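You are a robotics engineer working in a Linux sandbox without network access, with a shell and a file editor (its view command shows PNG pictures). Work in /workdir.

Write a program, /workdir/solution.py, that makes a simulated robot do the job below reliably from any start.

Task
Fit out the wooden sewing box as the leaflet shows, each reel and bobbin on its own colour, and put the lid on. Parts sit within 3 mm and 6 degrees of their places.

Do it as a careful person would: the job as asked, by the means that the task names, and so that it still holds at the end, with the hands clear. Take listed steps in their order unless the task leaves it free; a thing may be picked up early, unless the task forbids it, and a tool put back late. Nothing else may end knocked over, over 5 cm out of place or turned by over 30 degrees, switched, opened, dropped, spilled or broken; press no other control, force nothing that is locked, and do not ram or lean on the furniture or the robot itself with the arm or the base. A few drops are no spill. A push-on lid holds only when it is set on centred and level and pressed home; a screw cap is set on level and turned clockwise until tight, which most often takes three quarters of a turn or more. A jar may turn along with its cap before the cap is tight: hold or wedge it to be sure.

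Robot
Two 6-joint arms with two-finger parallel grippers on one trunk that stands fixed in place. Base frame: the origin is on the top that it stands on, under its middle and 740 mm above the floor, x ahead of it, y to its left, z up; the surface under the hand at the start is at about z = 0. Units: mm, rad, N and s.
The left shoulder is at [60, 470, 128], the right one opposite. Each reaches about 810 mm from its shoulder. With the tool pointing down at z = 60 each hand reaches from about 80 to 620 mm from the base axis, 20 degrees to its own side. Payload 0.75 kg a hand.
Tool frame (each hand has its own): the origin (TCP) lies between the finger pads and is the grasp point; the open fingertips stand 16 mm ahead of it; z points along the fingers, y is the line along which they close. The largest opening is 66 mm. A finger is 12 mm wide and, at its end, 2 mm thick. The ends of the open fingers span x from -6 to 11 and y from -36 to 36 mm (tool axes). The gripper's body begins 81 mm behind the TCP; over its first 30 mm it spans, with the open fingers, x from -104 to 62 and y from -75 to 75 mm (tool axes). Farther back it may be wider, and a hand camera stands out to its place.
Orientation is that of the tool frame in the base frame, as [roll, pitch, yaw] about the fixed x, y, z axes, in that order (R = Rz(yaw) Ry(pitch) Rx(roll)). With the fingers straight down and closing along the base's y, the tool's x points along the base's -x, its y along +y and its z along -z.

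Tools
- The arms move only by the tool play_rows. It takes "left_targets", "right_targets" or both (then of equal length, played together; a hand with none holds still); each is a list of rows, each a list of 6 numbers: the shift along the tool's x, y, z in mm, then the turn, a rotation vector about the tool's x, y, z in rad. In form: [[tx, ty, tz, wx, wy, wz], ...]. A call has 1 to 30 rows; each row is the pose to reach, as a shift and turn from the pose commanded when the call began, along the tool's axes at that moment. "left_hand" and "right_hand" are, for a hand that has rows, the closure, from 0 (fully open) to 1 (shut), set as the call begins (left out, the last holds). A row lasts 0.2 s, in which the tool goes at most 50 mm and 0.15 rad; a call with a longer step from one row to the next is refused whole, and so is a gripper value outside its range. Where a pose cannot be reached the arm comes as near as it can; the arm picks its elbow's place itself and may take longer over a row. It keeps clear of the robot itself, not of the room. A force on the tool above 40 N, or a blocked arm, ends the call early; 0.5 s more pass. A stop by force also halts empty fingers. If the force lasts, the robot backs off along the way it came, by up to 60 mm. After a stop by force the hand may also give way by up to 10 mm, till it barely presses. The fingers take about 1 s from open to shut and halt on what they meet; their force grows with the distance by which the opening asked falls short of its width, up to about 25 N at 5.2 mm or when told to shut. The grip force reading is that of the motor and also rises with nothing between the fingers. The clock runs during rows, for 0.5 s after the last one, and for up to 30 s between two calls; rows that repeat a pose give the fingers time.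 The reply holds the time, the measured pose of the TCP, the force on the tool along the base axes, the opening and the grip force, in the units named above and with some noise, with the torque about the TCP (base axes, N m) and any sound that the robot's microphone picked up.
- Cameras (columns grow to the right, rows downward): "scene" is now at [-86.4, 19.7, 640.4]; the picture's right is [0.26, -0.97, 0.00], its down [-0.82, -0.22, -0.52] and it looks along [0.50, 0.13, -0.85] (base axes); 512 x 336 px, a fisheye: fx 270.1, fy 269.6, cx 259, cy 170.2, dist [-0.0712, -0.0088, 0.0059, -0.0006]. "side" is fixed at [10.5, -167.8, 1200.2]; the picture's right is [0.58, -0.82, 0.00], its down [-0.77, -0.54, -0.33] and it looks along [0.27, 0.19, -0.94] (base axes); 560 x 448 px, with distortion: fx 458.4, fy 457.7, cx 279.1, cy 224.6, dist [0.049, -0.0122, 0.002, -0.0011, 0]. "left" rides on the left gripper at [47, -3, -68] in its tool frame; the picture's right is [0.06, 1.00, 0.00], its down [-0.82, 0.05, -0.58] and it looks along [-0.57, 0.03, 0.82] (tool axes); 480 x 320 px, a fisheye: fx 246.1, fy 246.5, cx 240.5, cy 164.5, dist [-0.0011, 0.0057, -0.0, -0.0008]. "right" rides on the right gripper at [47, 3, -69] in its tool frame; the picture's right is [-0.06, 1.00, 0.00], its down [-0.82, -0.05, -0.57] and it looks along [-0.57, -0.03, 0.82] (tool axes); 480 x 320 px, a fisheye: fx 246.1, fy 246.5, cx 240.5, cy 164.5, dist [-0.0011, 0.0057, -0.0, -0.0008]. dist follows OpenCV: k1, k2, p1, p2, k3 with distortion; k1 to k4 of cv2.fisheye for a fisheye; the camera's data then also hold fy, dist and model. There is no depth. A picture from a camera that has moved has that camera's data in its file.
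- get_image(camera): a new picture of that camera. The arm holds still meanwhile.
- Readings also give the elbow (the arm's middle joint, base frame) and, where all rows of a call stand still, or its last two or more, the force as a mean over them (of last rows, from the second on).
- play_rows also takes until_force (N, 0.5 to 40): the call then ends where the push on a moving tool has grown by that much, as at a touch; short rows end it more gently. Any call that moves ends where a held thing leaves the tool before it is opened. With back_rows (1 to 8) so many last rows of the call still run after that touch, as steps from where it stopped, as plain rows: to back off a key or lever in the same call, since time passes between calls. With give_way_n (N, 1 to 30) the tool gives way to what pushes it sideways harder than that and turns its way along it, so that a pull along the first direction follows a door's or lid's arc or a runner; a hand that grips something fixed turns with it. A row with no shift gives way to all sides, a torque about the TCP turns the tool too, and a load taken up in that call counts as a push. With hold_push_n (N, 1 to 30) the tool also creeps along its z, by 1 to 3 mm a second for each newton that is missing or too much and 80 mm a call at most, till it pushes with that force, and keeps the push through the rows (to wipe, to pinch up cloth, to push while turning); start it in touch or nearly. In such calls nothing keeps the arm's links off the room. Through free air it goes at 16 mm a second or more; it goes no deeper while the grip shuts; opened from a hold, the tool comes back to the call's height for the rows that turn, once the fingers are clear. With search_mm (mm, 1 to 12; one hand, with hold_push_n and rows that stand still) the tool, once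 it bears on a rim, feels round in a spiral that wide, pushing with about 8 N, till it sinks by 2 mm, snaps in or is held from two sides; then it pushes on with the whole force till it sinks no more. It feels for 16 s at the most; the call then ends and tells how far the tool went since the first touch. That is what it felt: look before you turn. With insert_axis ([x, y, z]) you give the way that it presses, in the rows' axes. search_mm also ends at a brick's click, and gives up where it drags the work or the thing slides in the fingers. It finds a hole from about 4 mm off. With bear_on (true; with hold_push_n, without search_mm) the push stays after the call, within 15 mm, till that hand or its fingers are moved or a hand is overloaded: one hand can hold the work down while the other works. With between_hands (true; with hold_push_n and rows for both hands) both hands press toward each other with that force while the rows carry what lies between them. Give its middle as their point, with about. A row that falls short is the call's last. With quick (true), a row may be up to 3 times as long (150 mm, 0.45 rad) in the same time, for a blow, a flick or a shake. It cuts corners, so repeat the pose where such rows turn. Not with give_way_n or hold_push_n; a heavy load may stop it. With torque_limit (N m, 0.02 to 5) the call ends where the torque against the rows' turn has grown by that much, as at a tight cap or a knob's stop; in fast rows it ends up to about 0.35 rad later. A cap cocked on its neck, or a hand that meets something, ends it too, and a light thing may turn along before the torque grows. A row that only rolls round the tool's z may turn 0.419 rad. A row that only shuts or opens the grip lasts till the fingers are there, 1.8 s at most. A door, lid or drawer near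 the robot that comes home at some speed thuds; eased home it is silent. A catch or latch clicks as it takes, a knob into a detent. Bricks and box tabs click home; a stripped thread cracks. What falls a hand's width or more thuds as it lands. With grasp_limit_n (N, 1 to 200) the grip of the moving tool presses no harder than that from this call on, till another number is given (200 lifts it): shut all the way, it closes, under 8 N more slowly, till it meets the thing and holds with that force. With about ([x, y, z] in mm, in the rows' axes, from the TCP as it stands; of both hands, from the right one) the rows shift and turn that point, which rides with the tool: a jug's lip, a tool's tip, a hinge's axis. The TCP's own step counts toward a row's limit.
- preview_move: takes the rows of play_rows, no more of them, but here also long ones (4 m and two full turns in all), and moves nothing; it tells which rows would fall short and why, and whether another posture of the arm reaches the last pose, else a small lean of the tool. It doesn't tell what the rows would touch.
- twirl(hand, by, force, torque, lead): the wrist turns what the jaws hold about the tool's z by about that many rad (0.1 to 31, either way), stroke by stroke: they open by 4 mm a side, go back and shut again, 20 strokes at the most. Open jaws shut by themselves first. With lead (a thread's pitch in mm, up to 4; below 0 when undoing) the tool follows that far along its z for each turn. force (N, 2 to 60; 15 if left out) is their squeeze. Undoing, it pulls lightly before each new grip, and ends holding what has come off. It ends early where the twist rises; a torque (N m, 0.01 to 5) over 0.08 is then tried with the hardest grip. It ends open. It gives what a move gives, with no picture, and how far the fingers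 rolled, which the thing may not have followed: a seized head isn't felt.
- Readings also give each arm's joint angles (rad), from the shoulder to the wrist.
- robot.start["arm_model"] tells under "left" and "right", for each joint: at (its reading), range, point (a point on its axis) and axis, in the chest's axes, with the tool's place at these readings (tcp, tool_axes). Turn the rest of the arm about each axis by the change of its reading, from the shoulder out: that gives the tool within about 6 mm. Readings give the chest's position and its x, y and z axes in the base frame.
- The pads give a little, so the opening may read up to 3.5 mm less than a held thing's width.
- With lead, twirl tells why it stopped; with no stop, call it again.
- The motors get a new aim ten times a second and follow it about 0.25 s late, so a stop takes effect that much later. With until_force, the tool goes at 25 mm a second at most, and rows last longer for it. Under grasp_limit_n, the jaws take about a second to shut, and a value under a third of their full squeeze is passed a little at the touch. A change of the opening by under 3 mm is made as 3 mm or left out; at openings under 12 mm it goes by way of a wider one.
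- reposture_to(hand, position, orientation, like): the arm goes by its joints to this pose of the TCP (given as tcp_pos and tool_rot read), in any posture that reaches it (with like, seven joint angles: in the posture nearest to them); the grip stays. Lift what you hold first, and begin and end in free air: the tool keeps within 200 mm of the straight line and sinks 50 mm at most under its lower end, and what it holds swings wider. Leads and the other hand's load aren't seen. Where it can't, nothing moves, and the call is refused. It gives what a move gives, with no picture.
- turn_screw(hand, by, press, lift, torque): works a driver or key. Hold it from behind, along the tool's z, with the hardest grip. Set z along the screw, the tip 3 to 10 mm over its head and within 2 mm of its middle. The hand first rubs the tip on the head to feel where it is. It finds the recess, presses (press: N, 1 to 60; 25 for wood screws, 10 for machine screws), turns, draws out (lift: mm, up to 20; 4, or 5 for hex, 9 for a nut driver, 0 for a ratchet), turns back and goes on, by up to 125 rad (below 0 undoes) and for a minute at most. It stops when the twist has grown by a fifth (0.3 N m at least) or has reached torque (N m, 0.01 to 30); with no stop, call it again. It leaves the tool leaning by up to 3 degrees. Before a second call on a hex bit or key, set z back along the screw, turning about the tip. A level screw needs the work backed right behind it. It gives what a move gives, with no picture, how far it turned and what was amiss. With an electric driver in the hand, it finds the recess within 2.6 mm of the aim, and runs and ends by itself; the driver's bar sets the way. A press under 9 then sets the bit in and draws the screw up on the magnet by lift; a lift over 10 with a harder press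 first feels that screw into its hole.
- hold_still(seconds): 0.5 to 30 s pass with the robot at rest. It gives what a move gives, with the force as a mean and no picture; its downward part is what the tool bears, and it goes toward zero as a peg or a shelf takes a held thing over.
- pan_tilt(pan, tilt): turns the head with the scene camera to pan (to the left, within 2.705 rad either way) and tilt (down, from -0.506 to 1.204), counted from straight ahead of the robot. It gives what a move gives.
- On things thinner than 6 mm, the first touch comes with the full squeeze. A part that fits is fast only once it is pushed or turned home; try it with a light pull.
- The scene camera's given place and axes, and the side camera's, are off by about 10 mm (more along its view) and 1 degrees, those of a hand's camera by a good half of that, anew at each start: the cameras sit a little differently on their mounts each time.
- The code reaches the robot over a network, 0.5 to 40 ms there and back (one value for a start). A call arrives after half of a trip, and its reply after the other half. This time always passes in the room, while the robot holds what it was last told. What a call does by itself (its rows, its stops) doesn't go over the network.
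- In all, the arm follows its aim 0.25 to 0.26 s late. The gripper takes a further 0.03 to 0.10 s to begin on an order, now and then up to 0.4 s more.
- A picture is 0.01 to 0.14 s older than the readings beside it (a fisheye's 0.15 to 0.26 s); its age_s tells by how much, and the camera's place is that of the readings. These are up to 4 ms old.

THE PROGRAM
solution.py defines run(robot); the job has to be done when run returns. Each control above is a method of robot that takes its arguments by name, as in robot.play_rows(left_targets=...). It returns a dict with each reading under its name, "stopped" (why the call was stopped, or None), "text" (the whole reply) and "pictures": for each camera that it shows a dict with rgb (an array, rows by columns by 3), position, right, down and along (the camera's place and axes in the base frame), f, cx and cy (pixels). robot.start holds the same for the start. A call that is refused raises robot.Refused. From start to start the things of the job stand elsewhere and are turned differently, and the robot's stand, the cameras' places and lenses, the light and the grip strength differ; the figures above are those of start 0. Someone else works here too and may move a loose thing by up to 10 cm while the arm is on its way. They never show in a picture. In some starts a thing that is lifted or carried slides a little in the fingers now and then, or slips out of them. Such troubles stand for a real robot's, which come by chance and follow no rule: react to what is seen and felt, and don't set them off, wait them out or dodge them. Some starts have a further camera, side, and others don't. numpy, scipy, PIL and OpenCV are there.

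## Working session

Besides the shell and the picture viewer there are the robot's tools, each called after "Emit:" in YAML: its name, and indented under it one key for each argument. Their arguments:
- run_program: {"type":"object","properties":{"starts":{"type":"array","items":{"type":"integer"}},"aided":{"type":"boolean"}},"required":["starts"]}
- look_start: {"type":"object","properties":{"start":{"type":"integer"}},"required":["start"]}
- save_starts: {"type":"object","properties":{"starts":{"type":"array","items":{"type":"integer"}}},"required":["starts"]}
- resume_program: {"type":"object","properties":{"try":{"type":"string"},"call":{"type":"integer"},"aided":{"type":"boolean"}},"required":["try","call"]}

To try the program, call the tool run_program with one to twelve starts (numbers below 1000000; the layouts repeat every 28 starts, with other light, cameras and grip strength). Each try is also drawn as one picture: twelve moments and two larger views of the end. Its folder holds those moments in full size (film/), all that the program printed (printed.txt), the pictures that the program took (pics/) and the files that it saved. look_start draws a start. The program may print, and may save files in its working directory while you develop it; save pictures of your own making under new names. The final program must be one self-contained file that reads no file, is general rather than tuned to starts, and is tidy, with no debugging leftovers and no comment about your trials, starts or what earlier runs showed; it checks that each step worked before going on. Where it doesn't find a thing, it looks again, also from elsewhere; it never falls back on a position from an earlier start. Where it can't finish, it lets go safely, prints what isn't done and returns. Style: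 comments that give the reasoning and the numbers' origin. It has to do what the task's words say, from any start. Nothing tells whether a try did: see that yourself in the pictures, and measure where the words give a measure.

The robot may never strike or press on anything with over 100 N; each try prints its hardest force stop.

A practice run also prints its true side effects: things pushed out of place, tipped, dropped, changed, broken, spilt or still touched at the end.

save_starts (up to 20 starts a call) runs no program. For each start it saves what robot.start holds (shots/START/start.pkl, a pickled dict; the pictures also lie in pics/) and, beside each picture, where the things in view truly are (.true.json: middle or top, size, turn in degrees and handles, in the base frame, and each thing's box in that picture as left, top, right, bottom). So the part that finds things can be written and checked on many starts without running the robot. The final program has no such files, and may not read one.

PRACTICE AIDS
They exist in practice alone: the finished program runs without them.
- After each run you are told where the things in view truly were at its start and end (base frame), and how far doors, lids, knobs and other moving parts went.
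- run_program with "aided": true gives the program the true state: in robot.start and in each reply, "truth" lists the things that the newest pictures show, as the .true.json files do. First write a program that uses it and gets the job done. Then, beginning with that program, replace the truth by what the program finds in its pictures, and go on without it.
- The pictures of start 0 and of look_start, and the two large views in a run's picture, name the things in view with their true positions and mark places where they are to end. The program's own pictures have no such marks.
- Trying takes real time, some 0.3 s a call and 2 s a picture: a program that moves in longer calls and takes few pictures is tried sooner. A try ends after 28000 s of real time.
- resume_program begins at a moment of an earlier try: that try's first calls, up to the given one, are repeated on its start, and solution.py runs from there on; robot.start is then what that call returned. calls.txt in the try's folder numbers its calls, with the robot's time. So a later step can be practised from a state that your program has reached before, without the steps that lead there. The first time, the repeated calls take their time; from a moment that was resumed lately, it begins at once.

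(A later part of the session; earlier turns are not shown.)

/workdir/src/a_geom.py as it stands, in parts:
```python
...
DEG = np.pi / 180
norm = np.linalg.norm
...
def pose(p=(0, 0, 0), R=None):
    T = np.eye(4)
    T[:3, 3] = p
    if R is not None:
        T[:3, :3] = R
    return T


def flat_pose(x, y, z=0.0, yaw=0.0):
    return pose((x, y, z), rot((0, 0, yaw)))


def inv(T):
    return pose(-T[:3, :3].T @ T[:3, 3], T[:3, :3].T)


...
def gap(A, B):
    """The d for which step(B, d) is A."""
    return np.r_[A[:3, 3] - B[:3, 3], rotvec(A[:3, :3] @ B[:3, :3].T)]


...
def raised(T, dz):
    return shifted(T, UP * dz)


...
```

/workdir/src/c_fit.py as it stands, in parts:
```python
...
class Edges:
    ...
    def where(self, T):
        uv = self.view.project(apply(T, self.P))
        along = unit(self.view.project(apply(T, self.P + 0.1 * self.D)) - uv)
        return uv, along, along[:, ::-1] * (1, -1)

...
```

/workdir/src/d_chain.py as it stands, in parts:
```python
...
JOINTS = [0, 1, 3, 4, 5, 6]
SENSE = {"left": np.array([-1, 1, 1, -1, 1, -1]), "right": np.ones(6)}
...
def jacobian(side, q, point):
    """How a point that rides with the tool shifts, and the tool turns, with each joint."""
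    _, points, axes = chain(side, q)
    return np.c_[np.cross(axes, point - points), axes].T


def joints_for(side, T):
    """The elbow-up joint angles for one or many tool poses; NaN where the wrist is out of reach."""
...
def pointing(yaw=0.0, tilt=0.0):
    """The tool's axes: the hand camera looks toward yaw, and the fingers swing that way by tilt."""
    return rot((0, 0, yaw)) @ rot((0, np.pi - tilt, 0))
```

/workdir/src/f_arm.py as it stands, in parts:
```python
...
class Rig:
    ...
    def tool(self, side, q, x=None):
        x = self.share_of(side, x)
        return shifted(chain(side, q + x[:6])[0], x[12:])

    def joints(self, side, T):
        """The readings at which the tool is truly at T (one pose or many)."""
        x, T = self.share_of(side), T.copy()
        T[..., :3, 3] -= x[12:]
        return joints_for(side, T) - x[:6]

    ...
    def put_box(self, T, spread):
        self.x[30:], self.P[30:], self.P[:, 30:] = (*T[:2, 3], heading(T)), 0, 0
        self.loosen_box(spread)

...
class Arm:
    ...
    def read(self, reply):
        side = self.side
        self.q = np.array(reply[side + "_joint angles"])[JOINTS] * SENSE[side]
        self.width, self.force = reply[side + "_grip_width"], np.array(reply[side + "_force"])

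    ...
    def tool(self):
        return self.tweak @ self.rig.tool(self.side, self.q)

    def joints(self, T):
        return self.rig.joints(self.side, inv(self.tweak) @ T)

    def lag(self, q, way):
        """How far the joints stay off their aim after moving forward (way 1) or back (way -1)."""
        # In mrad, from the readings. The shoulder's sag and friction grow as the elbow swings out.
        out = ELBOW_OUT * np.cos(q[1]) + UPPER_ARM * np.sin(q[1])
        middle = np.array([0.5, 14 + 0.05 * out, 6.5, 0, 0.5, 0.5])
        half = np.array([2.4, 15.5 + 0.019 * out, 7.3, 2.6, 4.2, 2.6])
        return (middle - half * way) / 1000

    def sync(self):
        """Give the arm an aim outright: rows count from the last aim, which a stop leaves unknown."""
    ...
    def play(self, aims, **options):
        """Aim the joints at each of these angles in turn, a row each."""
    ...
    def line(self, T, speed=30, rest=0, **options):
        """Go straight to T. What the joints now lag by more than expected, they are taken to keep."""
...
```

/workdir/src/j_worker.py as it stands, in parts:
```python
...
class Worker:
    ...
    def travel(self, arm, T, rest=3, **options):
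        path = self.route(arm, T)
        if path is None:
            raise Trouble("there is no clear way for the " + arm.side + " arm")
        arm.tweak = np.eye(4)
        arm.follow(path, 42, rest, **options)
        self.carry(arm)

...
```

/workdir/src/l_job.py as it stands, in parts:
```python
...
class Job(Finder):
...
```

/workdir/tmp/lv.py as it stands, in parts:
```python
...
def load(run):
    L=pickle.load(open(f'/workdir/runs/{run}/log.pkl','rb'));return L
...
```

View /workdir/tmp/o.png

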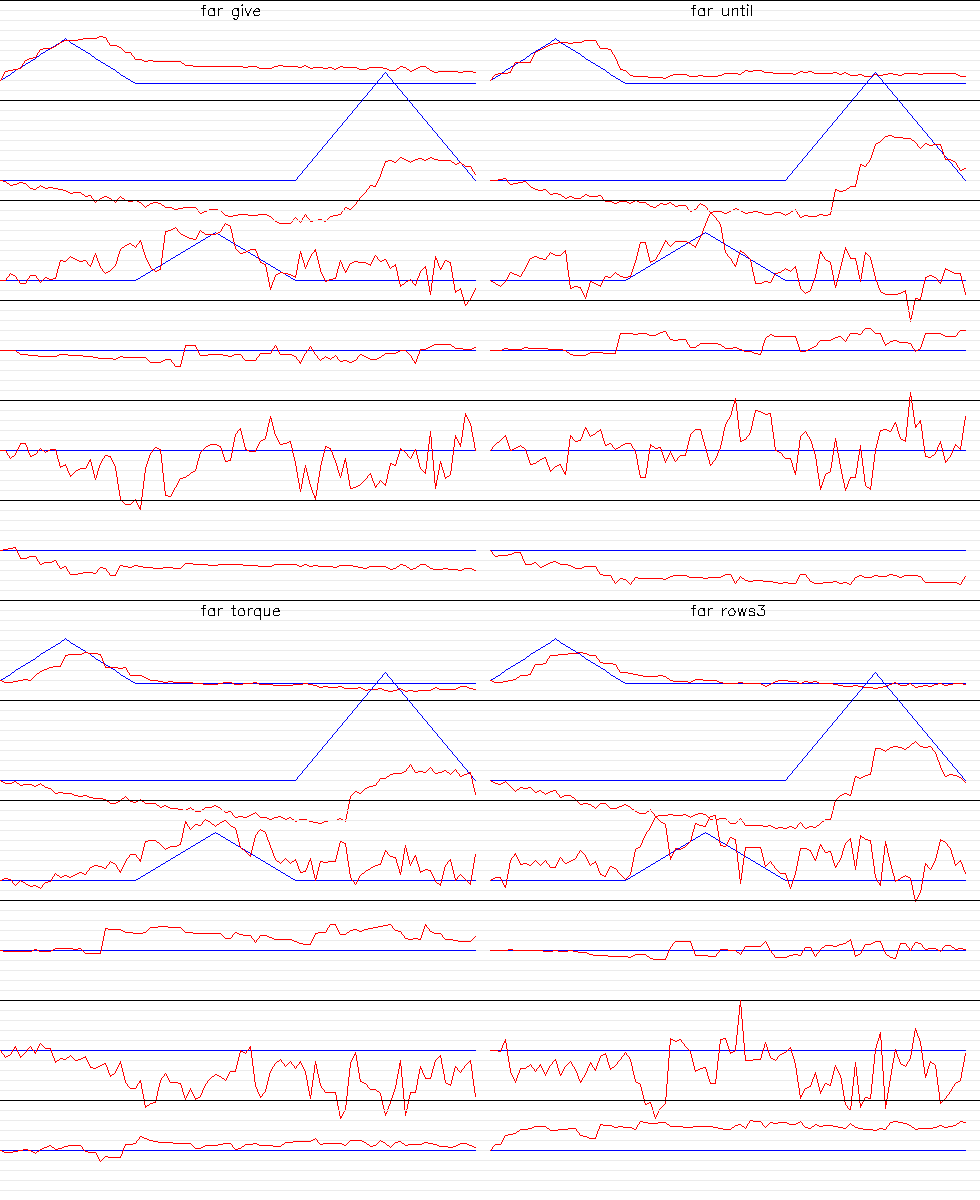

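```bash
cd /workdir && python - <<'E'
s=open('src/f_arm.py').read()
s=s.replace('''        side = self.side
        self.q = np.array(reply[side + "_joint angles"])[JOINTS] * SENSE[side]
''','''        """The joints' own readings come in steps of 1.5 mrad; the tool's pose tells their angles more finely."""
        side = self.side
        coarse = np.array(reply[side + "_joint angles"])[JOINTS] * SENSE[side]
        R = Rotation.from_euler("xyz", reply[side + "_tool_rot"]).as_matrix()
        fine = joints_for(side, pose(reply[side + "_tcp_pos"], R))
        self.q = fine if norm(fine - coarse) < 0.03 else coarse
''')
open('src/f_arm.py','w').write(s)
E
cat > exp8.py <<'E'
def run2(robot):
    J=Job(robot);a=J.arms['right'];R=[]
    for b in J.arms.values(): b.sync()
    fr=pose((0,0,45))
    def creep(goal,top,st,g,kap,tag):
        before=a.joints(raised(goal,top)@inv(fr))
        for h in np.arange(top-st,-0.01,-st):
            want=a.joints(raised(goal,h)@inv(fr));here=a.tool@fr
            miss=gap(raised(goal,h+st),here)*(1,1,0.5,0.5,0.5,1)
            d=want-before+g*np.linalg.solve(jacobian(a.side,a.q,here[:3,3]),miss);before=want
            way=np.where(np.abs(d)>3e-4,np.sign(d),a.way)
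            k=np.array([kap,0,0,kap,0,kap])
            aim=a.aim+d+k*(a.lag(a.q,a.way)-a.lag(a.q,way));a.way=way
            a.play([aim]);R.append((tag,h,gap(a.tool@fr,raised(goal,h)),a.q.copy()))
    try:
      for name,p,tilt in (('e9',(300,20,60),0),('e13',(280,20,60),24)):
        for st,g,kap in ((1,0,0),(1,.5,0),(1,.5,.5),(1,.9,0),(1,.9,.5),(1,.3,.5)):
          for rep in range(3):
            T=pose(np.array(p)+(rep*7,rep*5,60),pointing(1.0,tilt*DEG))
            if not R: J.room.rig.put_box(flat_pose(900,900),1);J.travel(a,raised(T,60))
            a.line(raised(T,30),20,1);a.line(raised(T,14),10,1)
            creep(T@fr,14,st,g,kap,(name,st,g,kap))
    finally: pickle.dump(R,open('r.pkl','wb'))
E
./build exp8.py; cat > tmp/d5.py <<'E'
import pickle,numpy as np,sys,collections
np.set_printoptions(suppress=True,linewidth=200,precision=2)
R=pickle.load(open(sys.argv[1],'rb'));G=collections.OrderedDict()
for t,h,e,q in R:
    if h<9: G.setdefault(t,[]).append((e,q))
for t,L in G.items():
    e=np.array([l[0] for l in L]);q=L[0][1];c,s=np.cos(q[0]),np.sin(q[0]);e[:,:2]=e[:,:2]@np.array([[c,-s],[s,c]]);e[:,3:5]=e[:,3:5]@np.array([[c,-s],[s,c]]);e[:,3:]*=1000
    print(t,'elbow %.2f'%q[2],'mean',e.mean(0),'rms',np.sqrt((e**2).mean(0)))
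E
```

```text
(no output)
```

Emit:
run_program:
  starts: [0]
  aided: true

```text
start 0: the program ran to its end; ended at 460 s after 579 calls; force stops 0; side effects: none; picture: runs/025_start0/film.png
truly, at the start (base frame, mm): wooden sewing box middle [238.0, 85.0, 34.0], turned -5.0 degrees; long divider middle [296.0, -140.0, 30.0], turned -13.0 degrees; short divider middle [303.0, -109.0, 30.0], turned -13.0 degrees; short divider middle [310.0, -78.0, 30.0], turned -13.0 degrees; red cotton reel middle [151.0, 360.0, 22.0], turned -7.0 degrees; red plastic bobbin middle [354.0, 265.0, 21.0], turned -90.0 degrees; blue cotton reel middle [444.0, 389.0, 30.0], turned 32.0 degrees; blue plastic bobbin middle [354.0, 445.0, 21.0], turned -90.0 degrees; green cotton reel middle [229.0, 552.0, 22.0], turned -65.0 degrees; green plastic bobbin middle [354.0, 385.0, 21.0], turned -90.0 degrees; yellow cotton reel middle [560.0, 431.0, 22.0], turned 176.0 degrees; yellow plastic bobbin middle [354.0, 325.0, 21.0], turned -90.0 degrees; pincushion middle [282.0, 443.0, 26.0], turned -90.0 degrees; round tape measure middle [471.0, -34.0, 11.0], turned 32.0 degrees; silver thimble middle [292.0, 556.0, 11.0], turned -156.0 degrees; needle case middle [440.0, 257.0, 33.0], turned 51.0 degrees
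truly, at the end (base frame, mm): wooden sewing box middle [238.0, 85.0, 34.0], turned -5.0 degrees; long divider middle [296.0, -140.0, 30.0], turned -13.0 degrees; short divider middle [303.0, -109.0, 30.0], turned -13.0 degrees; short divider middle [310.0, -78.0, 30.0], turned -13.0 degrees; red cotton reel middle [151.0, 360.0, 22.0], turned -7.0 degrees; red plastic bobbin middle [354.0, 265.0, 21.0], turned -90.0 degrees; blue cotton reel middle [444.0, 389.0, 30.0], turned 32.0 degrees; blue plastic bobbin middle [354.0, 445.0, 21.0], turned -90.0 degrees; green cotton reel middle [229.0, 552.0, 22.0], turned -65.0 degrees; green plastic bobbin middle [354.0, 385.0, 21.0], turned -90.0 degrees; yellow cotton reel middle [560.0, 431.0, 22.0], turned 176.0 degrees; yellow plastic bobbin middle [354.0, 325.0, 21.0], turned -90.0 degrees; pincushion middle [282.0, 443.0, 26.0], turned -90.0 degrees; round tape measure middle [471.0, -34.0, 11.0], turned 32.0 degrees; silver thimble middle [292.0, 556.0, 11.0], turned -156.0 degrees; needle case middle [440.0, 257.0, 33.0], turned 51.0 degrees
cpu 2 pictures 0
```

```bash
cd /workdir && ./py tmp/d5.py runs/025_start0/r.pkl
```

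```text
('e9', 1, 0, 0) elbow 0.76 mean [-0.24  0.76 -1.43 -0.16  3.23  2.26] rms [0.51 1.06 1.96 1.12 4.61 2.45]
('e9', 1, 0.5, 0) elbow 0.77 mean [ 0.01  0.32  0.99  0.12 -2.33  0.74] rms [0.51 0.52 1.87 1.59 4.55 1.97]
('e9', 1, 0.5, 0.5) elbow 0.78 mean [ 0.05  0.12  0.84  0.18 -1.74 -0.22] rms [0.5  0.29 2.53 1.28 4.45 1.76]
('e9', 1, 0.9, 0) elbow 0.78 mean [ 0.01 -0.07  0.62  0.53 -0.81 -0.48] rms [0.57 0.54 2.53 1.24 3.93 2.19]
('e9', 1, 0.9, 0.5) elbow 0.76 mean [ 0.11  0.04  3.12  0.25 -6.4   0.34] rms [0.54 0.38 4.4  1.58 7.8  1.93]
('e9', 1, 0.3, 0.5) elbow 0.78 mean [ 0.08  0.12  1.26  0.11 -3.33  0.45] rms [0.48 0.43 2.47 1.25 4.65 1.73]
('e13', 1, 0, 0) elbow 1.43 mean [ 0.91  0.46 -0.38  0.55  4.59 -1.61] rms [1.01 0.83 0.68 3.14 5.39 2.39]
('e13', 1, 0.5, 0) elbow 1.44 mean [ 0.07  0.13  0.09  0.34 -0.37 -0.16] rms [0.48 0.49 0.81 2.31 1.87 2.83]
('e13', 1, 0.5, 0.5) elbow 1.45 mean [-0.07 -0.07 -0.77  0.15  1.35 -0.22] rms [0.77 0.55 1.99 1.86 3.85 2.11]
('e13', 1, 0.9, 0) elbow 1.44 mean [-0.23 -0.07 -0.09 -0.02  0.44  0.18] rms [0.69 0.73 1.62 1.56 3.03 4.01]
('e13', 1, 0.9, 0.5) elbow 1.44 mean [ 0.02  0.06  0.3   0.16 -1.28  0.06] rms [0.65 0.44 1.17 2.03 3.64 2.82]
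('e13', 1, 0.3, 0.5) elbow 1.44 mean [ 0.04  0.02 -1.02 -1.27  1.61 -0.76] rms [0.39 0.51 1.5  2.42 2.89 2.6 ]
```

```bash
cd /workdir && for s in 20 9 12 0; do echo "== $s"; grep -n "==\|TROUBLE\|wall" runs/019_start$s/notes.txt | cut -d: -f2- | cut -c1-190; done
```

```text
== 20
  2 wall 0 726.00
  2 wall 1 615.00
 26 == long divider right seat 3.03 [ 308.8 -251.4    8. ] 0.00
 88 == short divider right seat 1.32 [ 305.5 -219.6    8. ] 0.00
124 == short divider right seat 2.07 [ 302.1 -187.7    8. ] 0.00
195 == yellow reel left seat 6.89 [219.3 493.1  -0.2] 0.03
195 TROUBLE the hand would come too near to the robot
195 == yellow reel left seat 7.12 [219.3 493.1  -0.2] 0.03
195 TROUBLE there is no clear way for the left arm
195 == yellow reel left seat 7.13 [219.3 493.1  -0.2] 0.03
195 TROUBLE there is no clear way for the left arm
195 == yellow reel left seat 7.13 [219.3 493.1  -0.2] 0.03
195 TROUBLE there is no clear way for the left arm
195 == yellow reel left seat 7.38 [219.3 493.1  -0.2] 0.03
203 == green reel left seat 2.83 [259.1 350.    7.9] 0.00
203 TROUBLE stopped in row 14 (left hand): the arm was blocked (upper arm on something outside); the commanded pose is now the measured one
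203 == green reel left seat 2.86 [259.1 350.    7.9] 0.00
203 TROUBLE stopped in row 3 (left hand): the arm was blocked (upper arm on something outside); the commanded pose is now the measured one
203 == green reel left seat 2.88 [259.1 350.    7.9] 0.00
211 == blue reel left seat 3.42 [320.9 483.3   0.1] 0.00
219 == red reel left seat 6.22 [193.9 340.8   0.1] 0.02
219 TROUBLE there is no clear way for the left arm
219 == red reel left seat 6.33 [193.9 340.8   0.1] 0.02
221 == red reel left seat 6.32 [249.  389.7   8. ] 0.05
221 TROUBLE stopped in row 15 (left hand): the arm was blocked (upper arm on something outside); the commanded pose is now the measured one
221 == red reel left seat 6.39 [249.  389.7   8. ] 0.05
227 TROUBLE there is no clear way for the left arm
229 == red reel left seat 6.04 [440.8 480.5   0. ] 0.01
237 == yellow bobbin left seat 7.53 [303.6 273.3  14.7] 0.01
245 == green bobbin left seat 10.90 [306.8 330.3   8.5] 0.03
253 == blue bobbin left seat 6.15 [303.5 396.9  14.4] 0.02
261 == red bobbin left seat 14.34 [303.3 210.5   8.4] 0.03
269 == tape measure left seat 13.68 [115.6 240.7   0.3] 0.00
269 TROUBLE stopped in row 26 (left hand): the arm was blocked (upper arm on something outside); the commanded pose is now the measured one
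269 == tape measure left seat 13.76 [115.6 240.7   0.3] 0.00
276 == needle case left seat 0.16 [342.2 330.5   8. ] 0.00
295 TROUBLE the needle case would not go in
297 == needle case left seat 0.16 [441.6 481.1   0.1] 0.01
309 == thimble left seat 1.01 [446.5 392.1   0.1] 0.01
323 == pincushion left seat 14.01 [532.1 334.5   2.1] 0.04
344 == lid right seat 0.86 [ 312.9 -447.     0. ] 0.00
== 9
  2 wall 0 714.00
  2 wall 1 627.00
 28 == long divider right seat 3.01 [ 229.6 -264.7    8. ] 0.00
 81 TROUBLE the pose is out of reach
 81 TROUBLE there is no room for the hand as it holds the long divider
 81 TROUBLE there is no room for the hand as it holds the long divider
 81 TROUBLE there is no room for the hand as it holds the long divider
 83 == long divider right seat 2.77 [ 360. -140.    0.] 0.00
113 == short divider right seat 1.90 [ 236.4 -233.5    8. ] 0.00
122 TROUBLE the arm was held back
162 TROUBLE the arm was held back
162 TROUBLE there is no room for the hand as it holds the short divider
162 TROUBLE there is no room for the hand as it holds the short divider
164 == short divider right seat 3.08 [ 260. -120.    0.] 0.00
166 TROUBLE the short divider is not to be found
166 == short divider right seat 1.77 [ 239.3 -227.1    8. ] 0.00
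167 TROUBLE stopped in row 6 (right hand): the force on the tool passed its limit at 47 N (the readings are from after the stop); the commanded pose is now the measured one
167 == short divider right seat 1.77 [ 238.9 -226.5    8. ] 0.00
168 TROUBLE stopped in row 6 (right hand): the force on the tool passed its limit at 59 N (the readings are from after the stop); the commanded pose is now the measured one
168 == short divider right seat 1.77 [ 238.9 -226.2    8.1] 0.00
169 TROUBLE stopped in row 6 (right hand): the force on the tool passed its limit at 51 N (the readings are from after the stop); the commanded pose is now the measured one
169 == short divider right seat 1.77 [ 238.7 -226.3    8.3] 0.00
170 TROUBLE stopped in row 6 (right hand): the force on the tool passed its limit at 56 N (the readings are from after the stop); the commanded pose is now the measured one
170 == short divider right seat 1.77 [ 238.3 -226.6    8.5] 0.00
171 TROUBLE stopped in row 6 (right hand): the force on the tool passed its limit at 48 N (the readings are from after the stop); the commanded pose is now the measured one
171 == yellow reel left seat 2.81 [479.9 259.6   0. ] 0.03
177 TROUBLE stopped in row 23 (left hand): the force on the tool passed its limit at 59 N (the readings are from after the stop) (hand on the other arm); the commanded pose is now the measur
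179 == yellow reel left seat 3.84 [140.6 118.3   0.2] 0.00
185 TROUBLE stopped in row 25 (left hand): the force on the tool passed its limit at 41 N (the readings are from after the stop) (hand on the other arm); the commanded pose is now the measur
187 == yellow reel left seat 3.82 [141.9 118.3   0.2] 0.00
193 TROUBLE stopped in row 25 (left hand): the force on the tool passed its limit at 45 N (the readings are from after the stop) (hand on the other arm); the commanded pose is now the measur
195 == yellow reel left seat 3.84 [141.  118.4   0.2] 0.00
201 TROUBLE stopped in row 25 (right hand): the force on the tool passed its limit at 42 N (the readings are from after the stop) (hand on the other arm); the commanded pose is now the measu
203 == yellow reel left seat 3.84 [140.5 117.4   0.2] 0.00
209 TROUBLE stopped in row 24 (left hand): the force on the tool passed its limit at 44 N (the readings are from after the stop) (hand on the other arm); the commanded pose is now the measur
211 == green reel left seat 1.32 [296.4 545.9   0. ] 0.04
222 == blue reel left seat 0.80 [133.3 265.9   0.2] 0.01
228 TROUBLE stopped in row 8 (left hand): the arm was blocked (upper arm on something outside); the commanded pose is now the measured one
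230 == blue reel left seat 0.43 [460.4 480.3  -0.2] 0.00
236 TROUBLE stopped in row 7 (left hand): the arm was blocked; the commanded pose is now the measured one
238 == blue reel left seat 0.43 [460.2 480.4  -0. ] 0.01
246 == red reel left seat 6.22 [448.9 361.4  -0.2] 0.01
248 TROUBLE the fingers missed the red reel
251 TROUBLE the red reel is not to be found
252 == red reel left seat 6.04 [506.3 337.1   0. ] 0.04
258 TROUBLE stopped in row 7 (left hand): the arm was blocked (upper arm on something outside); the commanded pose is now the measured one
260 == red reel left seat 6.19 [458.2 482.    0. ] 0.01
267 TROUBLE the red reel has slipped
268 TROUBLE the red reel has slipped
269 TROUBLE the red reel has slipped
270 TROUBLE the red reel has slipped
271 TROUBLE the red reel has slipped
272 TROUBLE the red reel has slipped
273 TROUBLE the red reel has slipped
274 TROUBLE the red reel has slipped
275 TROUBLE the red reel has slipped
276 TROUBLE the red reel has slipped
277 TROUBLE the red reel has slipped
278 TROUBLE the red reel has slipped
279 TROUBLE the red reel has slipped
280 TROUBLE the red reel has slipped
281 TROUBLE the red reel has slipped
282 TROUBLE the red reel has slipped
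283 TROUBLE the red reel has slipped
284 TROUBLE the red reel has slipped
285 TROUBLE the red reel has slipped
286 TROUBLE the red reel has slipped
287 TROUBLE the red reel has slipped
288 TROUBLE the red reel has slipped
289 TROUBLE the red reel has slipped
290 TROUBLE the red reel has slipped
291 TROUBLE the red reel has slipped
292 TROUBLE the red reel has slipped
293 TROUBLE the red reel has slipped
294 TROUBLE the red reel has slipped
295 TROUBLE the red reel has slipped
296 TROUBLE the red reel has slipped
297 TROUBLE the red reel has slipped
298 TROUBLE the red reel has slipped
299 TROUBLE the red reel has slipped
300 TROUBLE the red reel has slipped
301 TROUBLE the red reel has slipped
302 TROUBLE the red reel has slipped
303 TROUBLE the red reel has slipped
304 TROUBLE the red reel has slipped
305 TROUBLE the red reel has slipped
306 TROUBLE the red reel has slipped
307 TROUBLE the red reel has slipped
308 TROUBLE the red reel has slipped
317 TROUBLE the red reel has slipped
318 TROUBLE the red reel has slipped
319 TROUBLE the red reel has slipped
320 TROUBLE the red reel has slipped
321 TROUBLE the red reel has slipped
322 TROUBLE the red reel has slipped
323 TROUBLE the red reel has slipped
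324 TROUBLE the red reel has slipped
325 TROUBLE the red reel has slipped
326 TROUBLE the red reel has slipped
327 TROUBLE the red reel has slipped
328 TROUBLE the red reel has slipped
329 TROUBLE the red reel has slipped
330 TROUBLE the red reel has slipped
331 TROUBLE the red reel has slipped
332 TROUBLE the red reel has slipped
333 TROUBLE the red reel has slipped
334 TROUBLE the red reel has slipped
335 TROUBLE the red reel has slipped
336 TROUBLE the red reel has slipped
337 TROUBLE the red reel has slipped
338 TROUBLE the red reel has slipped
339 TROUBLE the red reel has slipped
340 TROUBLE the red reel has slipped
341 TROUBLE the red reel has slipped
342 TROUBLE the red reel has slipped
343 TROUBLE the red reel has slipped
344 TROUBLE the red reel has slipped
345 TROUBLE the red reel has slipped
346 TROUBLE the red reel has slipped
347 TROUBLE the red reel has slipped
348 TROUBLE the red reel has slipped
349 TROUBLE the red reel has slipped
350 TROUBLE the red reel has slipped
351 TROUBLE the red reel has slipped
352 TROUBLE the red reel has slipped
353 TROUBLE the red reel has slipped
354 TROUBLE the red reel has slipped
355 TROUBLE the red reel has slipped
356 TROUBLE the red reel has slipped
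357 TROUBLE the red reel has slipped
358 TROUBLE the red reel has slipped
359 TROUBLE the red reel has slipped
360 TROUBLE the red reel has slipped
361 TROUBLE the red reel has slipped
362 TROUBLE the red reel has slipped
363 TROUBLE the red reel has slipped
364 TROUBLE the red reel has slipped
366 == needle case left seat 0.54 [346.9 523.9  -0.5] 0.03
383 == thimble left seat 1.93 [382.9 346.6   7.9] 0.02
389 TROUBLE stopped in row 8 (left hand): the arm was blocked (upper arm on something outside); the commanded pose is now the measured one
394 == thimble left seat 1.53 [360.2 119.3   0.1] 0.01
400 TROUBLE stopped in row 8 (left hand): the arm was blocked (upper arm on something outside); the commanded pose is now the measured one
405 == thimble left seat 1.51 [361.1 120.9   0.1] 0.00
411 TROUBLE stopped in row 7 (left hand): the arm was blocked (upper arm on something outside); the commanded pose is now the measured one
416 == thimble left seat 1.57 [362.3 120.7   0. ] 0.01
== 12
  2 wall 0 729.00
  2 wall 1 663.00
 24 == long divider right seat 3.21 [ 249.7 -207.7    8. ] 0.00
 47 TROUBLE the pose is out of reach
 47 TROUBLE there is no room for the hand as it holds the long divider
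 47 TROUBLE there is no room for the hand as it holds the long divider
 47 TROUBLE there is no room for the hand as it holds the long divider
 49 == long divider right seat 3.28 [140. -60.   0.] 0.00
 51 TROUBLE the long divider is not to be found
 51 == short divider right seat 7.74 [ 249.  -178.3    8. ] 0.00
 76 == short divider right seat 1.22 [ 248.2 -146.3    8. ] 0.00
102 == yellow reel left seat 0.33 [565.4 481.8  -0.1] 0.03
110 == green reel left seat 0.95 [307.3 388.8   7.9] 0.02
118 == blue reel left seat 1.97 [473.7 286.3   0. ] 0.01
126 == red reel left seat 0.54 [133.4 295.7  -0.2] 0.03
126 TROUBLE stopped in row 16 (left hand): the arm was blocked (upper arm on something outside); the commanded pose is now the measured one
126 == red reel left seat 0.61 [133.4 295.7  -0.2] 0.03
134 == yellow bobbin left seat 3.23 [351.2 324.8  14.8] 0.02
148 == green bobbin left seat 1.04 [351.4 385.5  14.7] 0.03
156 == blue bobbin left seat 4.48 [353.  447.6   8.7] 0.03
164 == red bobbin left seat 7.95 [356.6 258.5   7.9] 0.04
174 == tape measure left seat 8.25 [133.1 171.3   0.1] 0.02
181 == needle case left seat 0.21 [200.2 484.5  -0.1] 0.01
199 TROUBLE the needle case would not go in
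200 TROUBLE the hand would come too near to the robot
202 == needle case left seat 0.31 [179.7 177.6  -0.2] 0.01
219 TROUBLE the needle case would not go in
224 == needle case left seat 3.69 [140.8  19.1  -0.4] 0.01
236 == thimble left seat 2.16 [227.2  26.    0.1] 0.02
249 == pincushion left seat 7.66 [515.2 359.4   3.4] 0.01
265 TROUBLE the long divider is not to be found
266 TROUBLE the long divider is not to be found
267 TROUBLE the long divider is not to be found
268 TROUBLE the long divider is not to be found
269 TROUBLE the long divider is not to be found
== 0
  2 wall 0 750.00
  2 wall 1 618.00
 17 == long divider right hand 5.15 [ 295.1 -143.     8. ] 0.00
 49 == short divider right seat 7.40 [ 300.7 -111.4    8. ] 0.00
 77 == short divider right seat 1.28 [308.4 -80.4   8. ] 0.00
110 TROUBLE the pose is out of reach
110 TROUBLE there is no room for the hand as it holds the short divider
110 TROUBLE there is no room for the hand as it holds the short divider
110 TROUBLE there is no room for the hand as it holds the short divider
112 == short divider right seat 1.60 [ 140. -160.    0.] 0.00
147 TROUBLE the pose is out of reach
149 == yellow reel left seat 0.93 [564.4 425.    0. ] 0.03
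157 == green reel left seat 5.70 [233.4 550.2   0. ] 0.01
165 == blue reel left seat 0.48 [448.  392.8   0.1] 0.02
173 == red reel left seat 2.23 [155.4 358.4  -0.1] 0.05
173 TROUBLE the hand would come too near to the robot
173 == red reel left seat 2.62 [155.4 358.4  -0.1] 0.05
173 TROUBLE the hand would come too near to the robot
173 == red reel left seat 2.89 [155.4 358.4  -0.1] 0.05
173 TROUBLE the hand would come too near to the robot
173 == red reel left seat 3.53 [155.4 358.4  -0.1] 0.05
181 == yellow bobbin left seat 1.14 [357.4 322.9  14.9] 0.04
189 == green bobbin left seat 2.99 [357.6 382.1  15. ] 0.02
197 == blue bobbin left seat 1.20 [356.9 443.4  14.8] 0.03
205 == red bobbin left seat 3.12 [356.6 261.7  14.9] 0.03
213 == tape measure right seat 9.99 [472.4 -42.2   0.6] 0.02
229 TROUBLE the tape measure would not go in
231 == tape measure right seat 11.22 [ 139.9 -158.8    0.8] 0.01
238 == needle case left seat 0.16 [443.1 252.5   8.2] 0.01
251 == thimble left seat 7.00 [298.2 553.8   0.3] 0.01
251 TROUBLE there is no clear way for the left arm
254 == thimble left seat 6.94 [298.2 553.7   0.3] 0.00
271 TROUBLE the thimble would not go in
276 == thimble left seat 1.55 [460.2 159.6   0.2] 0.01
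290 == pincushion left seat 13.86 [280.6 444.4  11.6] 0.01
304 == short divider right seat 1.28 [ 260. -220.    0.] 0.00
327 TROUBLE the pose is out of reach
327 TROUBLE there is no room for the hand as it holds the short divider
327 TROUBLE there is no room for the hand as it holds the short divider
327 TROUBLE there is no room for the hand as it holds the short divider
329 == short divider right seat 1.27 [ 440. -220.    0.] 0.00
359 == lid right seat 0.86 [ 357.3 -400.7    0. ] 0.00
369 TROUBLE there is no clear way for the right arm
369 TROUBLE there is no clear way for the right arm
369 TROUBLE there is no clear way for the right arm
369 TROUBLE there is no clear way for the right arm
371 == lid right seat 1.04 [ 140. -160.    0.] 0.00
374 TROUBLE the lid has slipped
```

```bash
cd /workdir && cat src/k_find.py
```

```text
# ----------------------------------------------------------------------------------------------
# Finding the things
# ----------------------------------------------------------------------------------------------
WALL = Shape().solid((0, 300), (-1500, 1500), (0, 1200)).block((15, 300), (-1500, 1500), (0, 1200), FELT, 1, False)
# The rack's three slots lie 32 mm apart; the long divider stands in an outer one.
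RACK_SLOTS = [flat_pose(0, y, 8) for y in (-32, 0, 32)]
TABLE_POINTS = np.array([(x, y, 15.0) for x in range(-20, 680, 25) for y in range(-500, 660, 25)])


def lying_pose(part, place, yaw):
    return flat_pose(*place[:2], place[2] + part.width / 2, yaw) @ pose(R=rot((0, part.topples, 0))) @ pose(-UP * part.height / 2)


def group_edges(view, group, T, others):
    """The visible edges of a group of shapes [(shape, place), ...] at T, as those of one thing."""
    parts = []
    for i, (shape, place) in enumerate(group):
        e = visible_edges(view, shape, T @ place, [(s, T @ p) for s, p in group[:i] + group[i + 1:]] + others, 4)
        parts.append((apply(place, e.P), e.D @ place[:3, :3].T, e.change))
    return Edges(view, *map(np.vstack, zip(*parts)))


class Finder(Worker):
    def __init__(self, robot):
        super().__init__(robot)
        self.lens = {}

    def head_view(self):
        """A picture of the whole table, with the arms out of the way."""
        self.robot.pan_tilt(pan=0.0, tilt=1.05)
        self.robot.hold_still(seconds=0.5)
        view = View(self.robot.get_image(camera="scene")["pictures"]["scene"])
        view.others = [self.figure(arm) for arm in self.arms.values()]
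        return view

    def find_large(self, view, group, yaws, but, lying=np.eye(4), centres=((330, -300), (330, 0), (330, 300))):
        """The correlation and the pose of a large thing's best match anywhere in the head's view."""
        explain(view, self.room.scene(but) + view.others)
        rough = [found for x, y in centres
                 for found in match(view, group, [flat_pose(x, y, 0, yaw) @ lying for yaw in yaws], 230, 6)]
        fine = [found for _, T in sorted(rough, key=lambda f: -f[0])[:4]
                for found in match(view, group, turned_about(T, np.arange(-2, 3) * 3 * DEG), 16, 4)]
        return max(fine, key=lambda f: f[0], default=(0, None))

    def find_box(self, view, last=None):
        group = [(BOX, np.eye(4))] + [(thing.shape, thing.seat) for thing in self.room.kit if thing.seated]
        yaws = np.arange(24) * 15 * DEG if last is None else heading(last) + np.arange(-4, 5) * 12 * DEG
        score, T = self.find_large(view, group, yaws, [self.room.box, *self.room.kit])
        note("box", score)
        if score < 0.55:
            raise Trouble("the box is not to be seen")
        self.rig.put_box(T, 20)

    def find_walls(self, view):
        for axis in (0, 1):
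            at = find_wall(view, axis, self.room.scene(self.room.walls.values()) + view.others)
            note("wall", axis, at)
            if at:
                wall = self.room.walls.setdefault(axis, Thing("wall", WALL))
                wall.T = flat_pose(0, 0, 0, axis * np.pi / 2) @ flat_pose(at - 25, 0)

    def find_rack(self, view):
        """Find the rack, with the dividers that have not been taken from it."""
        room = self.room
        slots = {thing: slot for thing, slot in zip(room.kit, RACK_SLOTS) if not thing.handled}
        group = [(RACK, np.eye(4))] + [(thing.shape, slot) for thing, slot in slots.items()]
        score, T = self.find_large(view, group, np.arange(24) * 15 * DEG, [room.rack, *slots])
        note("rack", score)
        if score > 0.5:
            room.rack.T = T
            for thing, slot in slots.items():
                thing.T = T @ slot

    def find_lid(self, view):
        lid = self.room.kit[-1]
        score, T = self.find_large(view, [(LID, np.eye(4))], np.arange(18) * 10 * DEG, [lid])
        note("lid", score)
        lid.T = T if score > 0.5 else None

    def overview(self):
        """Find the large things with the head's camera, each in what those before it leave unexplained."""
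        room, view = self.room, self.head_view()
        self.find_box(view)
        self.find_rack(view)
        self.find_lid(view)
        score, T = self.find_large(view, [(BOARD, np.eye(4))], np.arange(-3, 4) * 10 * DEG, [room.board])
        room.board.T = T if score > 0.25 else None
        score, T = self.find_large(view, [(LEAFLET, np.eye(4))], np.arange(-3, 4) * 8 * DEG, [room.leaflet], LEAFLET_LEAN, [(540, 40)])
        room.leaflet.T = T if score > 0.35 else None
        self.find_walls(view)

    def calibrate(self, arm, count=6):
        """Look at the box from several sides: that tells the arm's errors, and where the box is."""
        seen = 0
        for turn, slant, distance in ((0, 30, 280), (0.8, 25, 260), (-0.8, 25, 260), (0, 50, 300), (1.6, 20, 230), (-1.6, 20, 230))[:count]:
            middle = apply(self.rig.box(), (0, 0, 30))
            poses = [camera_pose(middle, bearing(arm.side, middle) + turn * k, (slant + more) * DEG, distance + farther)
                     for k in (1, 0.7) for more, farther in ((0, 0), (12, 0), (12, 50), (25, 50))]
            view = self.go_and_look(arm, poses, (55, 30, 20)[min(seen, 2)])
            seen += bool(view and view.box_fit)
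            note("calibrate", arm.side, view and view.box_fit and (view.box_fit.count, round(view.box_fit.share, 2), round(view.box_fit.surprise)))
        return seen

    def showing(self, lens, cameras):
        """How well each of these camera poses shows each of the table's points, from 0 to 1."""
        Q = np.einsum("npi,nij->npj", TABLE_POINTS - cameras[:, None, :3, 3], cameras[:, :3, :3]).astype(np.float32)
        return lens.sees(lens.pixels(Q)) * np.clip((520 - norm(Q, axis=2)) / 150, 0, 1).astype(np.float32)

    def sweep(self, weights, done, in_box=()):
        """Take the pictures that show the most of the table's points by their weights, till done() holds."""
        options = []
        for arm in self.arms.values() if not done() else ():
            poses = np.array([camera_pose(np.array([x, y, 0.0]), bearing(arm.side, (x, y)) + turn, slant * DEG, 320)
                              for x in range(110, 600, 90) for y in range(-440, 600, 90)
                              for turn in (-1.5, -0.75, 0, 0.75, 1.5) for slant in (10, 30)])
            poses = poses[slack(arm.side, self.rig.joints(arm.side, poses)) > 0.08]
            options.append((arm, poses, self.showing(self.lens[arm.side], poses @ self.rig.mount(arm.side))))
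        need, last = np.ones(len(TABLE_POINTS), np.float32), None
        while not done():
            gains = [np.minimum(shown, need) @ weights * (1.5 if arm is last else 1) for arm, _, shown in options]
            (arm, poses, shown), gain = max(zip(options, gains), key=lambda o: o[1].max())
            if gain.max() < 30 * weights.mean():
                return
            order, last = np.argsort(-gain)[:12], arm
            self.park(arm.mate)
            view = self.go_and_look(arm, poses[order])
            shown[order] = 0
            if view:
                self.notice(view, in_box=in_box)
                rays = TABLE_POINTS - view.T[:3, 3]
                clear = cast(self.room.scene(self.room.kit), view.T[:3, 3], unit(rays))[0] > norm(rays, axis=1) - 30
                need = np.maximum(need - self.showing(self.lens[arm.side], view.T[None])[0] * np.where(clear, 0.8, 0.2), 0)
                note("sweep", arm.side, gain.max(), need.mean())

    def in_view(self, view, shape, T, scene):
        """The share of a shape's edges that the view should show, and from near enough."""
        eye = view.T[:3, 3]
        P = apply(T, shape.edges(apply(inv(T), eye), 8)[0])
        P = P[::len(P) // 150 + 1]
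        far = norm(P - eye, axis=1)
        return np.mean(view.sees(view.project(P), 4) & (far < 480) & (cast(scene, eye, unit(P - eye))[0] > far - 12))

    def groups(self, thing):
        """The ways a large thing may look: the rack, with what it still holds, either way round."""
        room = self.room
        if thing is not room.rack:
            return [[(thing, np.eye(4))]]
        inside = [(t, inv(thing.T) @ t.T) for t in room.kit[:3] if t.T is not None and not t.seated]
        inside = [(t, place) for t, place in inside if norm(place[:3, 3]) < 50 and lean(place) < 0.2]
        return [[(thing, np.eye(4))] + [(t, flat_pose(0, 0, 0, turn) @ place) for t, place in inside] for turn in (0, np.pi)]

    def check_large(self, view, thing):
        """Measure the rack, the board, the leaflet or the lid anew if the view shows enough of it."""
        groups = self.groups(thing)
        scene = self.room.scene([t for t, _ in groups[0]]) + view.others
        seen = self.in_view(view, thing.shape, thing.T, scene)
        if seen < max(0.35, thing.score - 0.15):
            return
        explain(view, scene)
        best = None
        for reach, turns in ((40, (-3, 0, 3)), (125, range(-24, 25, 8))):
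            for group in groups:
                shapes = [(t.shape, place) for t, place in group]
                for score, T in match(view, shapes, turned_about(thing.T, np.array(turns) * DEG), reach, 3)[:1]:
                    fit = Fit(lambda T: [group_edges(view, shapes, T, scene)], T, information((5, 5, 1), (0.005, 0.005, 0.05)), (8, 5, 3, 2))
                    note("large", thing.name, reach, seen, score, fit.count, fit.share, gap(fit.T, thing.T)[:2])
                    if score > 0.3 and fit.count > 60 and fit.share > 0.45 and (best is None or fit.share + score > best[0]):
                        best = fit.share + score, fit.T, group
            if best:
                T = step(thing.T, gap(best[1], thing.T) * (1, 1, 0, 0, 0, 1))
                for t, place in best[2]:
                    t.T, t.score = T @ place, seen
                return

    def resting_poses(self, thing, place):
        """The ways in which a round part may stand or lie at this place."""
        room, part, board = self.room, thing.shape, self.room.board.T
        under = room.scene([*room.kit[:-1], *room.walls.values()])
        level = 500 - np.median([cast(under, np.r_[place[:2] + d, 500], -UP[None])[0][0]
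                                 for d in ((7, 0), (-4, 6), (-4, -6))])
        level = 8 if 8 < level < 26 and norm(place[:2] - room.box.T[:2, 3]) > 170 else level
        poses, seat = [flat_pose(*place[:2], level)], room.box.T @ thing.seat
        if norm(place[:2] - seat[:2, 3]) < 20:
            # Caught on the edge of its seat, it leans by about 0.16 rad.
            poses += [seat] + [raised(seat, 4) @ pose(R=rot((0.16 * np.cos(a), 0.16 * np.sin(a), 0))) for a in range(6)]
        if board is not None:
            # On the board a bobbin sits on a collar; over its edge a part leans with one side on the table.
            local = apply(inv(board), place)[:2]
            inside = (104, 123) - np.abs(local)
            if inside.min() > 0 and part.height < 15:
                poses.append(flat_pose(*place[:2], 15))
            for k in np.flatnonzero(np.abs(inside) < part.width / 2 + part.height / 4) if inside.min() > -part.width else ():
                axis = np.cross(UP, board[:3, k]) * np.sign(local[k])
                poses += [pose((*place[:2], 0.4 * part.width * tilt), rot(axis * tilt)) for tilt in (0.22, 0.36)]
                poses += [flat_pose(*place[:2], 8 - min(level, 8))]
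        if part.width < 40:
            poses += [lying_pose(part, (*place[:2], level), k * np.pi / 6) for k in range(6 if part.flips else 12)]
        return poses

    def judge(self, view, thing, poses, reach, scene, count=2):
        """The best few of these poses for a part, slid by up to reach mm and fitted, with scores from 0 to 1."""
        part, judged = thing.shape, [(0.0, poses[0])]
        group, grain = [(part, np.eye(4))], np.clip(norm(poses[0][:3, 3] - view.T[:3, 3]) / view.f, part.width / 20, 2.5)
        found = match_outline(view, part, poses, reach, scene) if part.shiny else match(view, group, poses, reach, grain, scene)
        for likeness, T in found[:count]:
            if likeness > max(0.25, found[0][0] - 0.06 * count) and self.in_view(view, part, T, scene) > 0.6:
                fit = Fit(lambda T: [visible_edges(view, part, T, scene, 1.5)], T, information((3, 3, 0.5), (0.06, 0.06, 0.1)), (3, 2))
                if part.shiny:
                    score = (likeness + sum(f[0] for f in match(view, group, [T], 1.5 * grain, grain, scene))) / 2
                else:
                    score = 0.65 * likeness + 0.35 * fit.share * min(1, fit.count / 25)
                judged.append((score, fit.T))
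        return sorted(judged, key=lambda j: -j[0])

    def backdrop(self, view, but):
        """Explain a view by all but these things. Returns that scene, and where the table and the box show."""
        room, fixed = self.room, self.room.things(but)
        scene = [(t.shape, t.T) for t in fixed] + [(room.feet, np.eye(4)), *view.others]
        explain(view, scene)
        return (scene, np.isin(view.behind, [-1] + [i for i, t in enumerate(fixed) if t is room.board or t.shape is LID]),
                np.isin(view.behind, [i for i, t in enumerate(fixed) if t is room.box or t.seated]))

    def place_of(self, view, uv, scene):
        """Where the middle of a part seen at this pixel would be; None if that is too far off to tell."""
        eye, ray = view.T[:3, 3], view.T[:3, :3] @ view.rays(uv)
        place = eye + ray * (cast(scene, eye, ray[None])[0][0] + 14 / min(ray[2], -0.1))
        near = norm(place - eye) < 470 and -50 < place[0] < 760 and -520 < place[1] < 700 and ray[2] < -0.4
        return place if near else None

    def confirm(self, view, thing, scene, others):
        """Whether the view shows a part where it was. One that it should show and doesn't is given up."""
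        if self.in_view(view, thing.shape, thing.T, scene + others) < 0.85:
            return False
        score, T = self.judge(view, thing, [thing.T], 16, scene)[0]
        if score < thing.shape.clear:
            score, T = max((score, T), self.judge(view, thing, self.resting_poses(thing, thing.middle), 16, scene)[0], key=lambda j: j[0])
        note("check", thing.name, score, thing.score)
        if score > thing.shape.clear - 0.3:
            thing.T = T if score > thing.score - 0.1 else thing.T
            thing.score = min(0.9, max(score, thing.score) + 0.02)
        else:
            thing.score -= 0.2
            if thing.score < thing.shape.clear - 0.3:
                thing.lose()
        return score > thing.shape.clear

    def notice(self, view, but=(), in_box=()):
        """Check all that should be in a picture, and search it for parts that are missing or have moved.

        Only the things in_box are sought in the box as well: its shadows would pass for the dull ones."""
        room, eye = self.room, view.T[:3, 3]
        for thing in (room.rack, room.board, room.leaflet, room.kit[-1]):
            if thing.T is not None and not thing.seated and thing not in but:
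                self.check_large(view, thing)
        held = [arm.held for arm in self.arms.values()]
        parts = [t for t in room.kit if t.shape.round and not t.seated and t not in but and t not in held]
        scene, ground, inside = self.backdrop(view, parts)
        sure = [thing for thing in parts if thing.T is not None and self.confirm(
            view, thing, scene, [(t.shape, t.T) for t in parts if t.T is not None and t is not thing])]
        offers = []
        for thing in [t for t in parts if t not in sure and t.score < 0.85 and not t.shape.shiny]:
            places = [self.place_of(view, uv, scene) for uv in blobs(view, ground | inside & (thing in in_box), thing.shape)]
            places = [p for p in places if p is not None and not any(t.score > 0.82 and norm(
                np.cross(t.middle - eye, unit(p - eye))) < 0.6 * max(t.shape.width, t.shape.height) for t in parts)]
            offers += [(*self.judge(view, thing, self.resting_poses(thing, place), thing.shape.width / 3 + 6, scene)[0], thing)
                       for place in places[:3]]
        for offer in sorted(offers, key=lambda o: -o[0]):
            self.accept(*offer, parts)
        for thing in [t for t in parts if t.shape.shiny and t not in sure]:
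            scene, ground, inside = self.backdrop(view, [thing])
            places = [self.place_of(view, uv, scene) for uv in glints(view, ground | inside & (thing in in_box))]
            for place in [p for p in places if p is not None][:4]:
                score, T = self.judge(view, thing, self.resting_poses(thing, place), 15, scene)[0]
                middle = apply(T, (0, 0, thing.shape.height / 2))
                if room.distances(middle[None, None], np.zeros(1), [thing], [(room.feet, np.eye(4))]).min() > 2.5:
                    self.accept(score, T, thing, ())

    def accept(self, score, T, thing, parts):
        """Take T for a part's pose if that is its best so far, and better than what else was thought to be there."""
        middle = apply(T, (0, 0, thing.shape.height / 2))
        rivals = [t for t in parts if t.T is not None and norm(t.middle - middle) < (t.shape.width + thing.shape.width) * 0.45]
        if score > max([thing.shape.clear - 0.15] + [t.score for t in (thing, *rivals)]) \
                and all(norm(middle - place) > 15 for place in thing.not_at):
            note("found", thing.name, score, middle.round(), lean(T))
            for rival in rivals:
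                rival.lose()
            thing.T, thing.score = T, score

    def close_views(self, point, distance=200, slant=38):
        """Pictures of a point from one side after another, each by the nearer arm if that can."""
        for turn in (0.9, -0.9, 0.0, 1.9, -1.9, np.pi):
            for arm in sorted(self.arms.values(), key=lambda a: norm(point - SHOULDER[a.side])):
                if not arm.held:
                    poses = [camera_pose(point, bearing(arm.side, point) + turn + aside, (slant + more) * DEG, distance + farther)
                             for farther in (0, 40, 90) for more in (0, -14, 12, -28) for aside in (0, 0.3, -0.3)]
                    self.park(arm.mate)
                    view = self.go_and_look(arm, poses)
                    if view:
                        yield view
                        break

    def study(self, thing):
        """Look at a round part from three sides and settle how it stands or lies, if it is there at all."""
        part, middle, views, guesses = thing.shape, thing.middle, [], []
        for view in self.close_views(middle):
            self.notice(view, [thing])
            scene = self.backdrop(view, [thing])[0]
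            if self.in_view(view, part, thing.T, scene) > 0.7:
                views.append((view, scene))
                guesses += self.judge(view, thing, [thing.T, *self.resting_poses(thing, middle)], 16, scene, 3)
            if len(views) == 3:
                break
        if not views:
            return
        # A pose that is right in one picture only has the wrong height or lean: the others show it elsewhere.
        judged = max(([self.judge(view, thing, [T], 4, scene)[0] for view, scene in views]
                      for _, T in sorted(guesses, key=lambda g: -g[0])[:7]), key=lambda js: sum(j[0] for j in js))
        scores, T = np.array([j[0] for j in judged]) + 1e-6, judged[0][1]
        note("study", thing.name, scores, lean(T), T[:3, 3])
        if scores.mean() < part.clear - 0.24:
            thing.not_at.append(middle)
            thing.lose()
        else:
            thing.T = step(T, np.average([gap(j[1], T) for j in judged], 0, scores ** 4))
            thing.score = max(scores.max(), part.clear + 0.05)

    def seek(self, thing):
        """Look for a thing: round its last place, in the box, then everywhere."""
        room = self.room
        if not thing.shape.round:
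            return self.seek_large(thing)
        weights = [np.ones(len(TABLE_POINTS), np.float32)]
        if thing.last is not None:
            weights.insert(0, np.float32(np.exp(-0.5 * (norm((TABLE_POINTS - thing.last[:3, 3])[:, :2], axis=1) / 80) ** 2)))
        for weight in weights:
            self.sweep(weight, lambda: thing.T is not None, [thing] if thing.handled else ())
            if thing.T is None and thing.handled:
                for view in self.close_views(apply(room.box.T, (0, 0, 30)), 260, 18):
                    self.notice(view, in_box=[thing])
                    if thing.T is not None:
                        return
        if thing.T is None:
            thing.not_at.clear()

    def seek_large(self, thing):
        """Look for the lid or a divider, first with the head and then from nearby."""
        room = self.room
        for arm in self.arms.values():
            self.park(arm)
        view = self.head_view()
        if thing.shape is LID:
            self.find_lid(view)
        else:
            self.find_rack(view)
        large = thing if thing.shape is LID else room.rack
        if large.T is not None:
            large.score = 0.0
            for view in self.close_views(large.T[:3, 3], 280, 25):
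                self.check_large(view, large)
                if large.score:
                    return

    def find_box_again(self):
        """Someone has moved the box: find it with the head, then with a free hand."""
        for arm in self.arms.values():
            self.park(arm)
        self.find_box(self.head_view(), self.rig.box())
        self.calibrate(next(arm for arm in self.arms.values() if not arm.held), 3)

    def get_ready(self):
        for arm in self.arms.values():
            arm.sync()
            self.travel(arm, PARK[arm.side], **arm.opened(FULL_OPENING))
            view = arm.look()
            note("mount", arm.learn_mount(view).share)
            # What the camera shows well: 12 px clear of the fingers and of the picture's rim.
            view.free = cv2.erode(view.free.astype(np.uint8), np.ones((25, 25)), borderValue=0) > 0
            self.lens[arm.side] = view
        self.overview()
        for arm in self.arms.values():
            self.calibrate(arm)
            self.park(arm)
```

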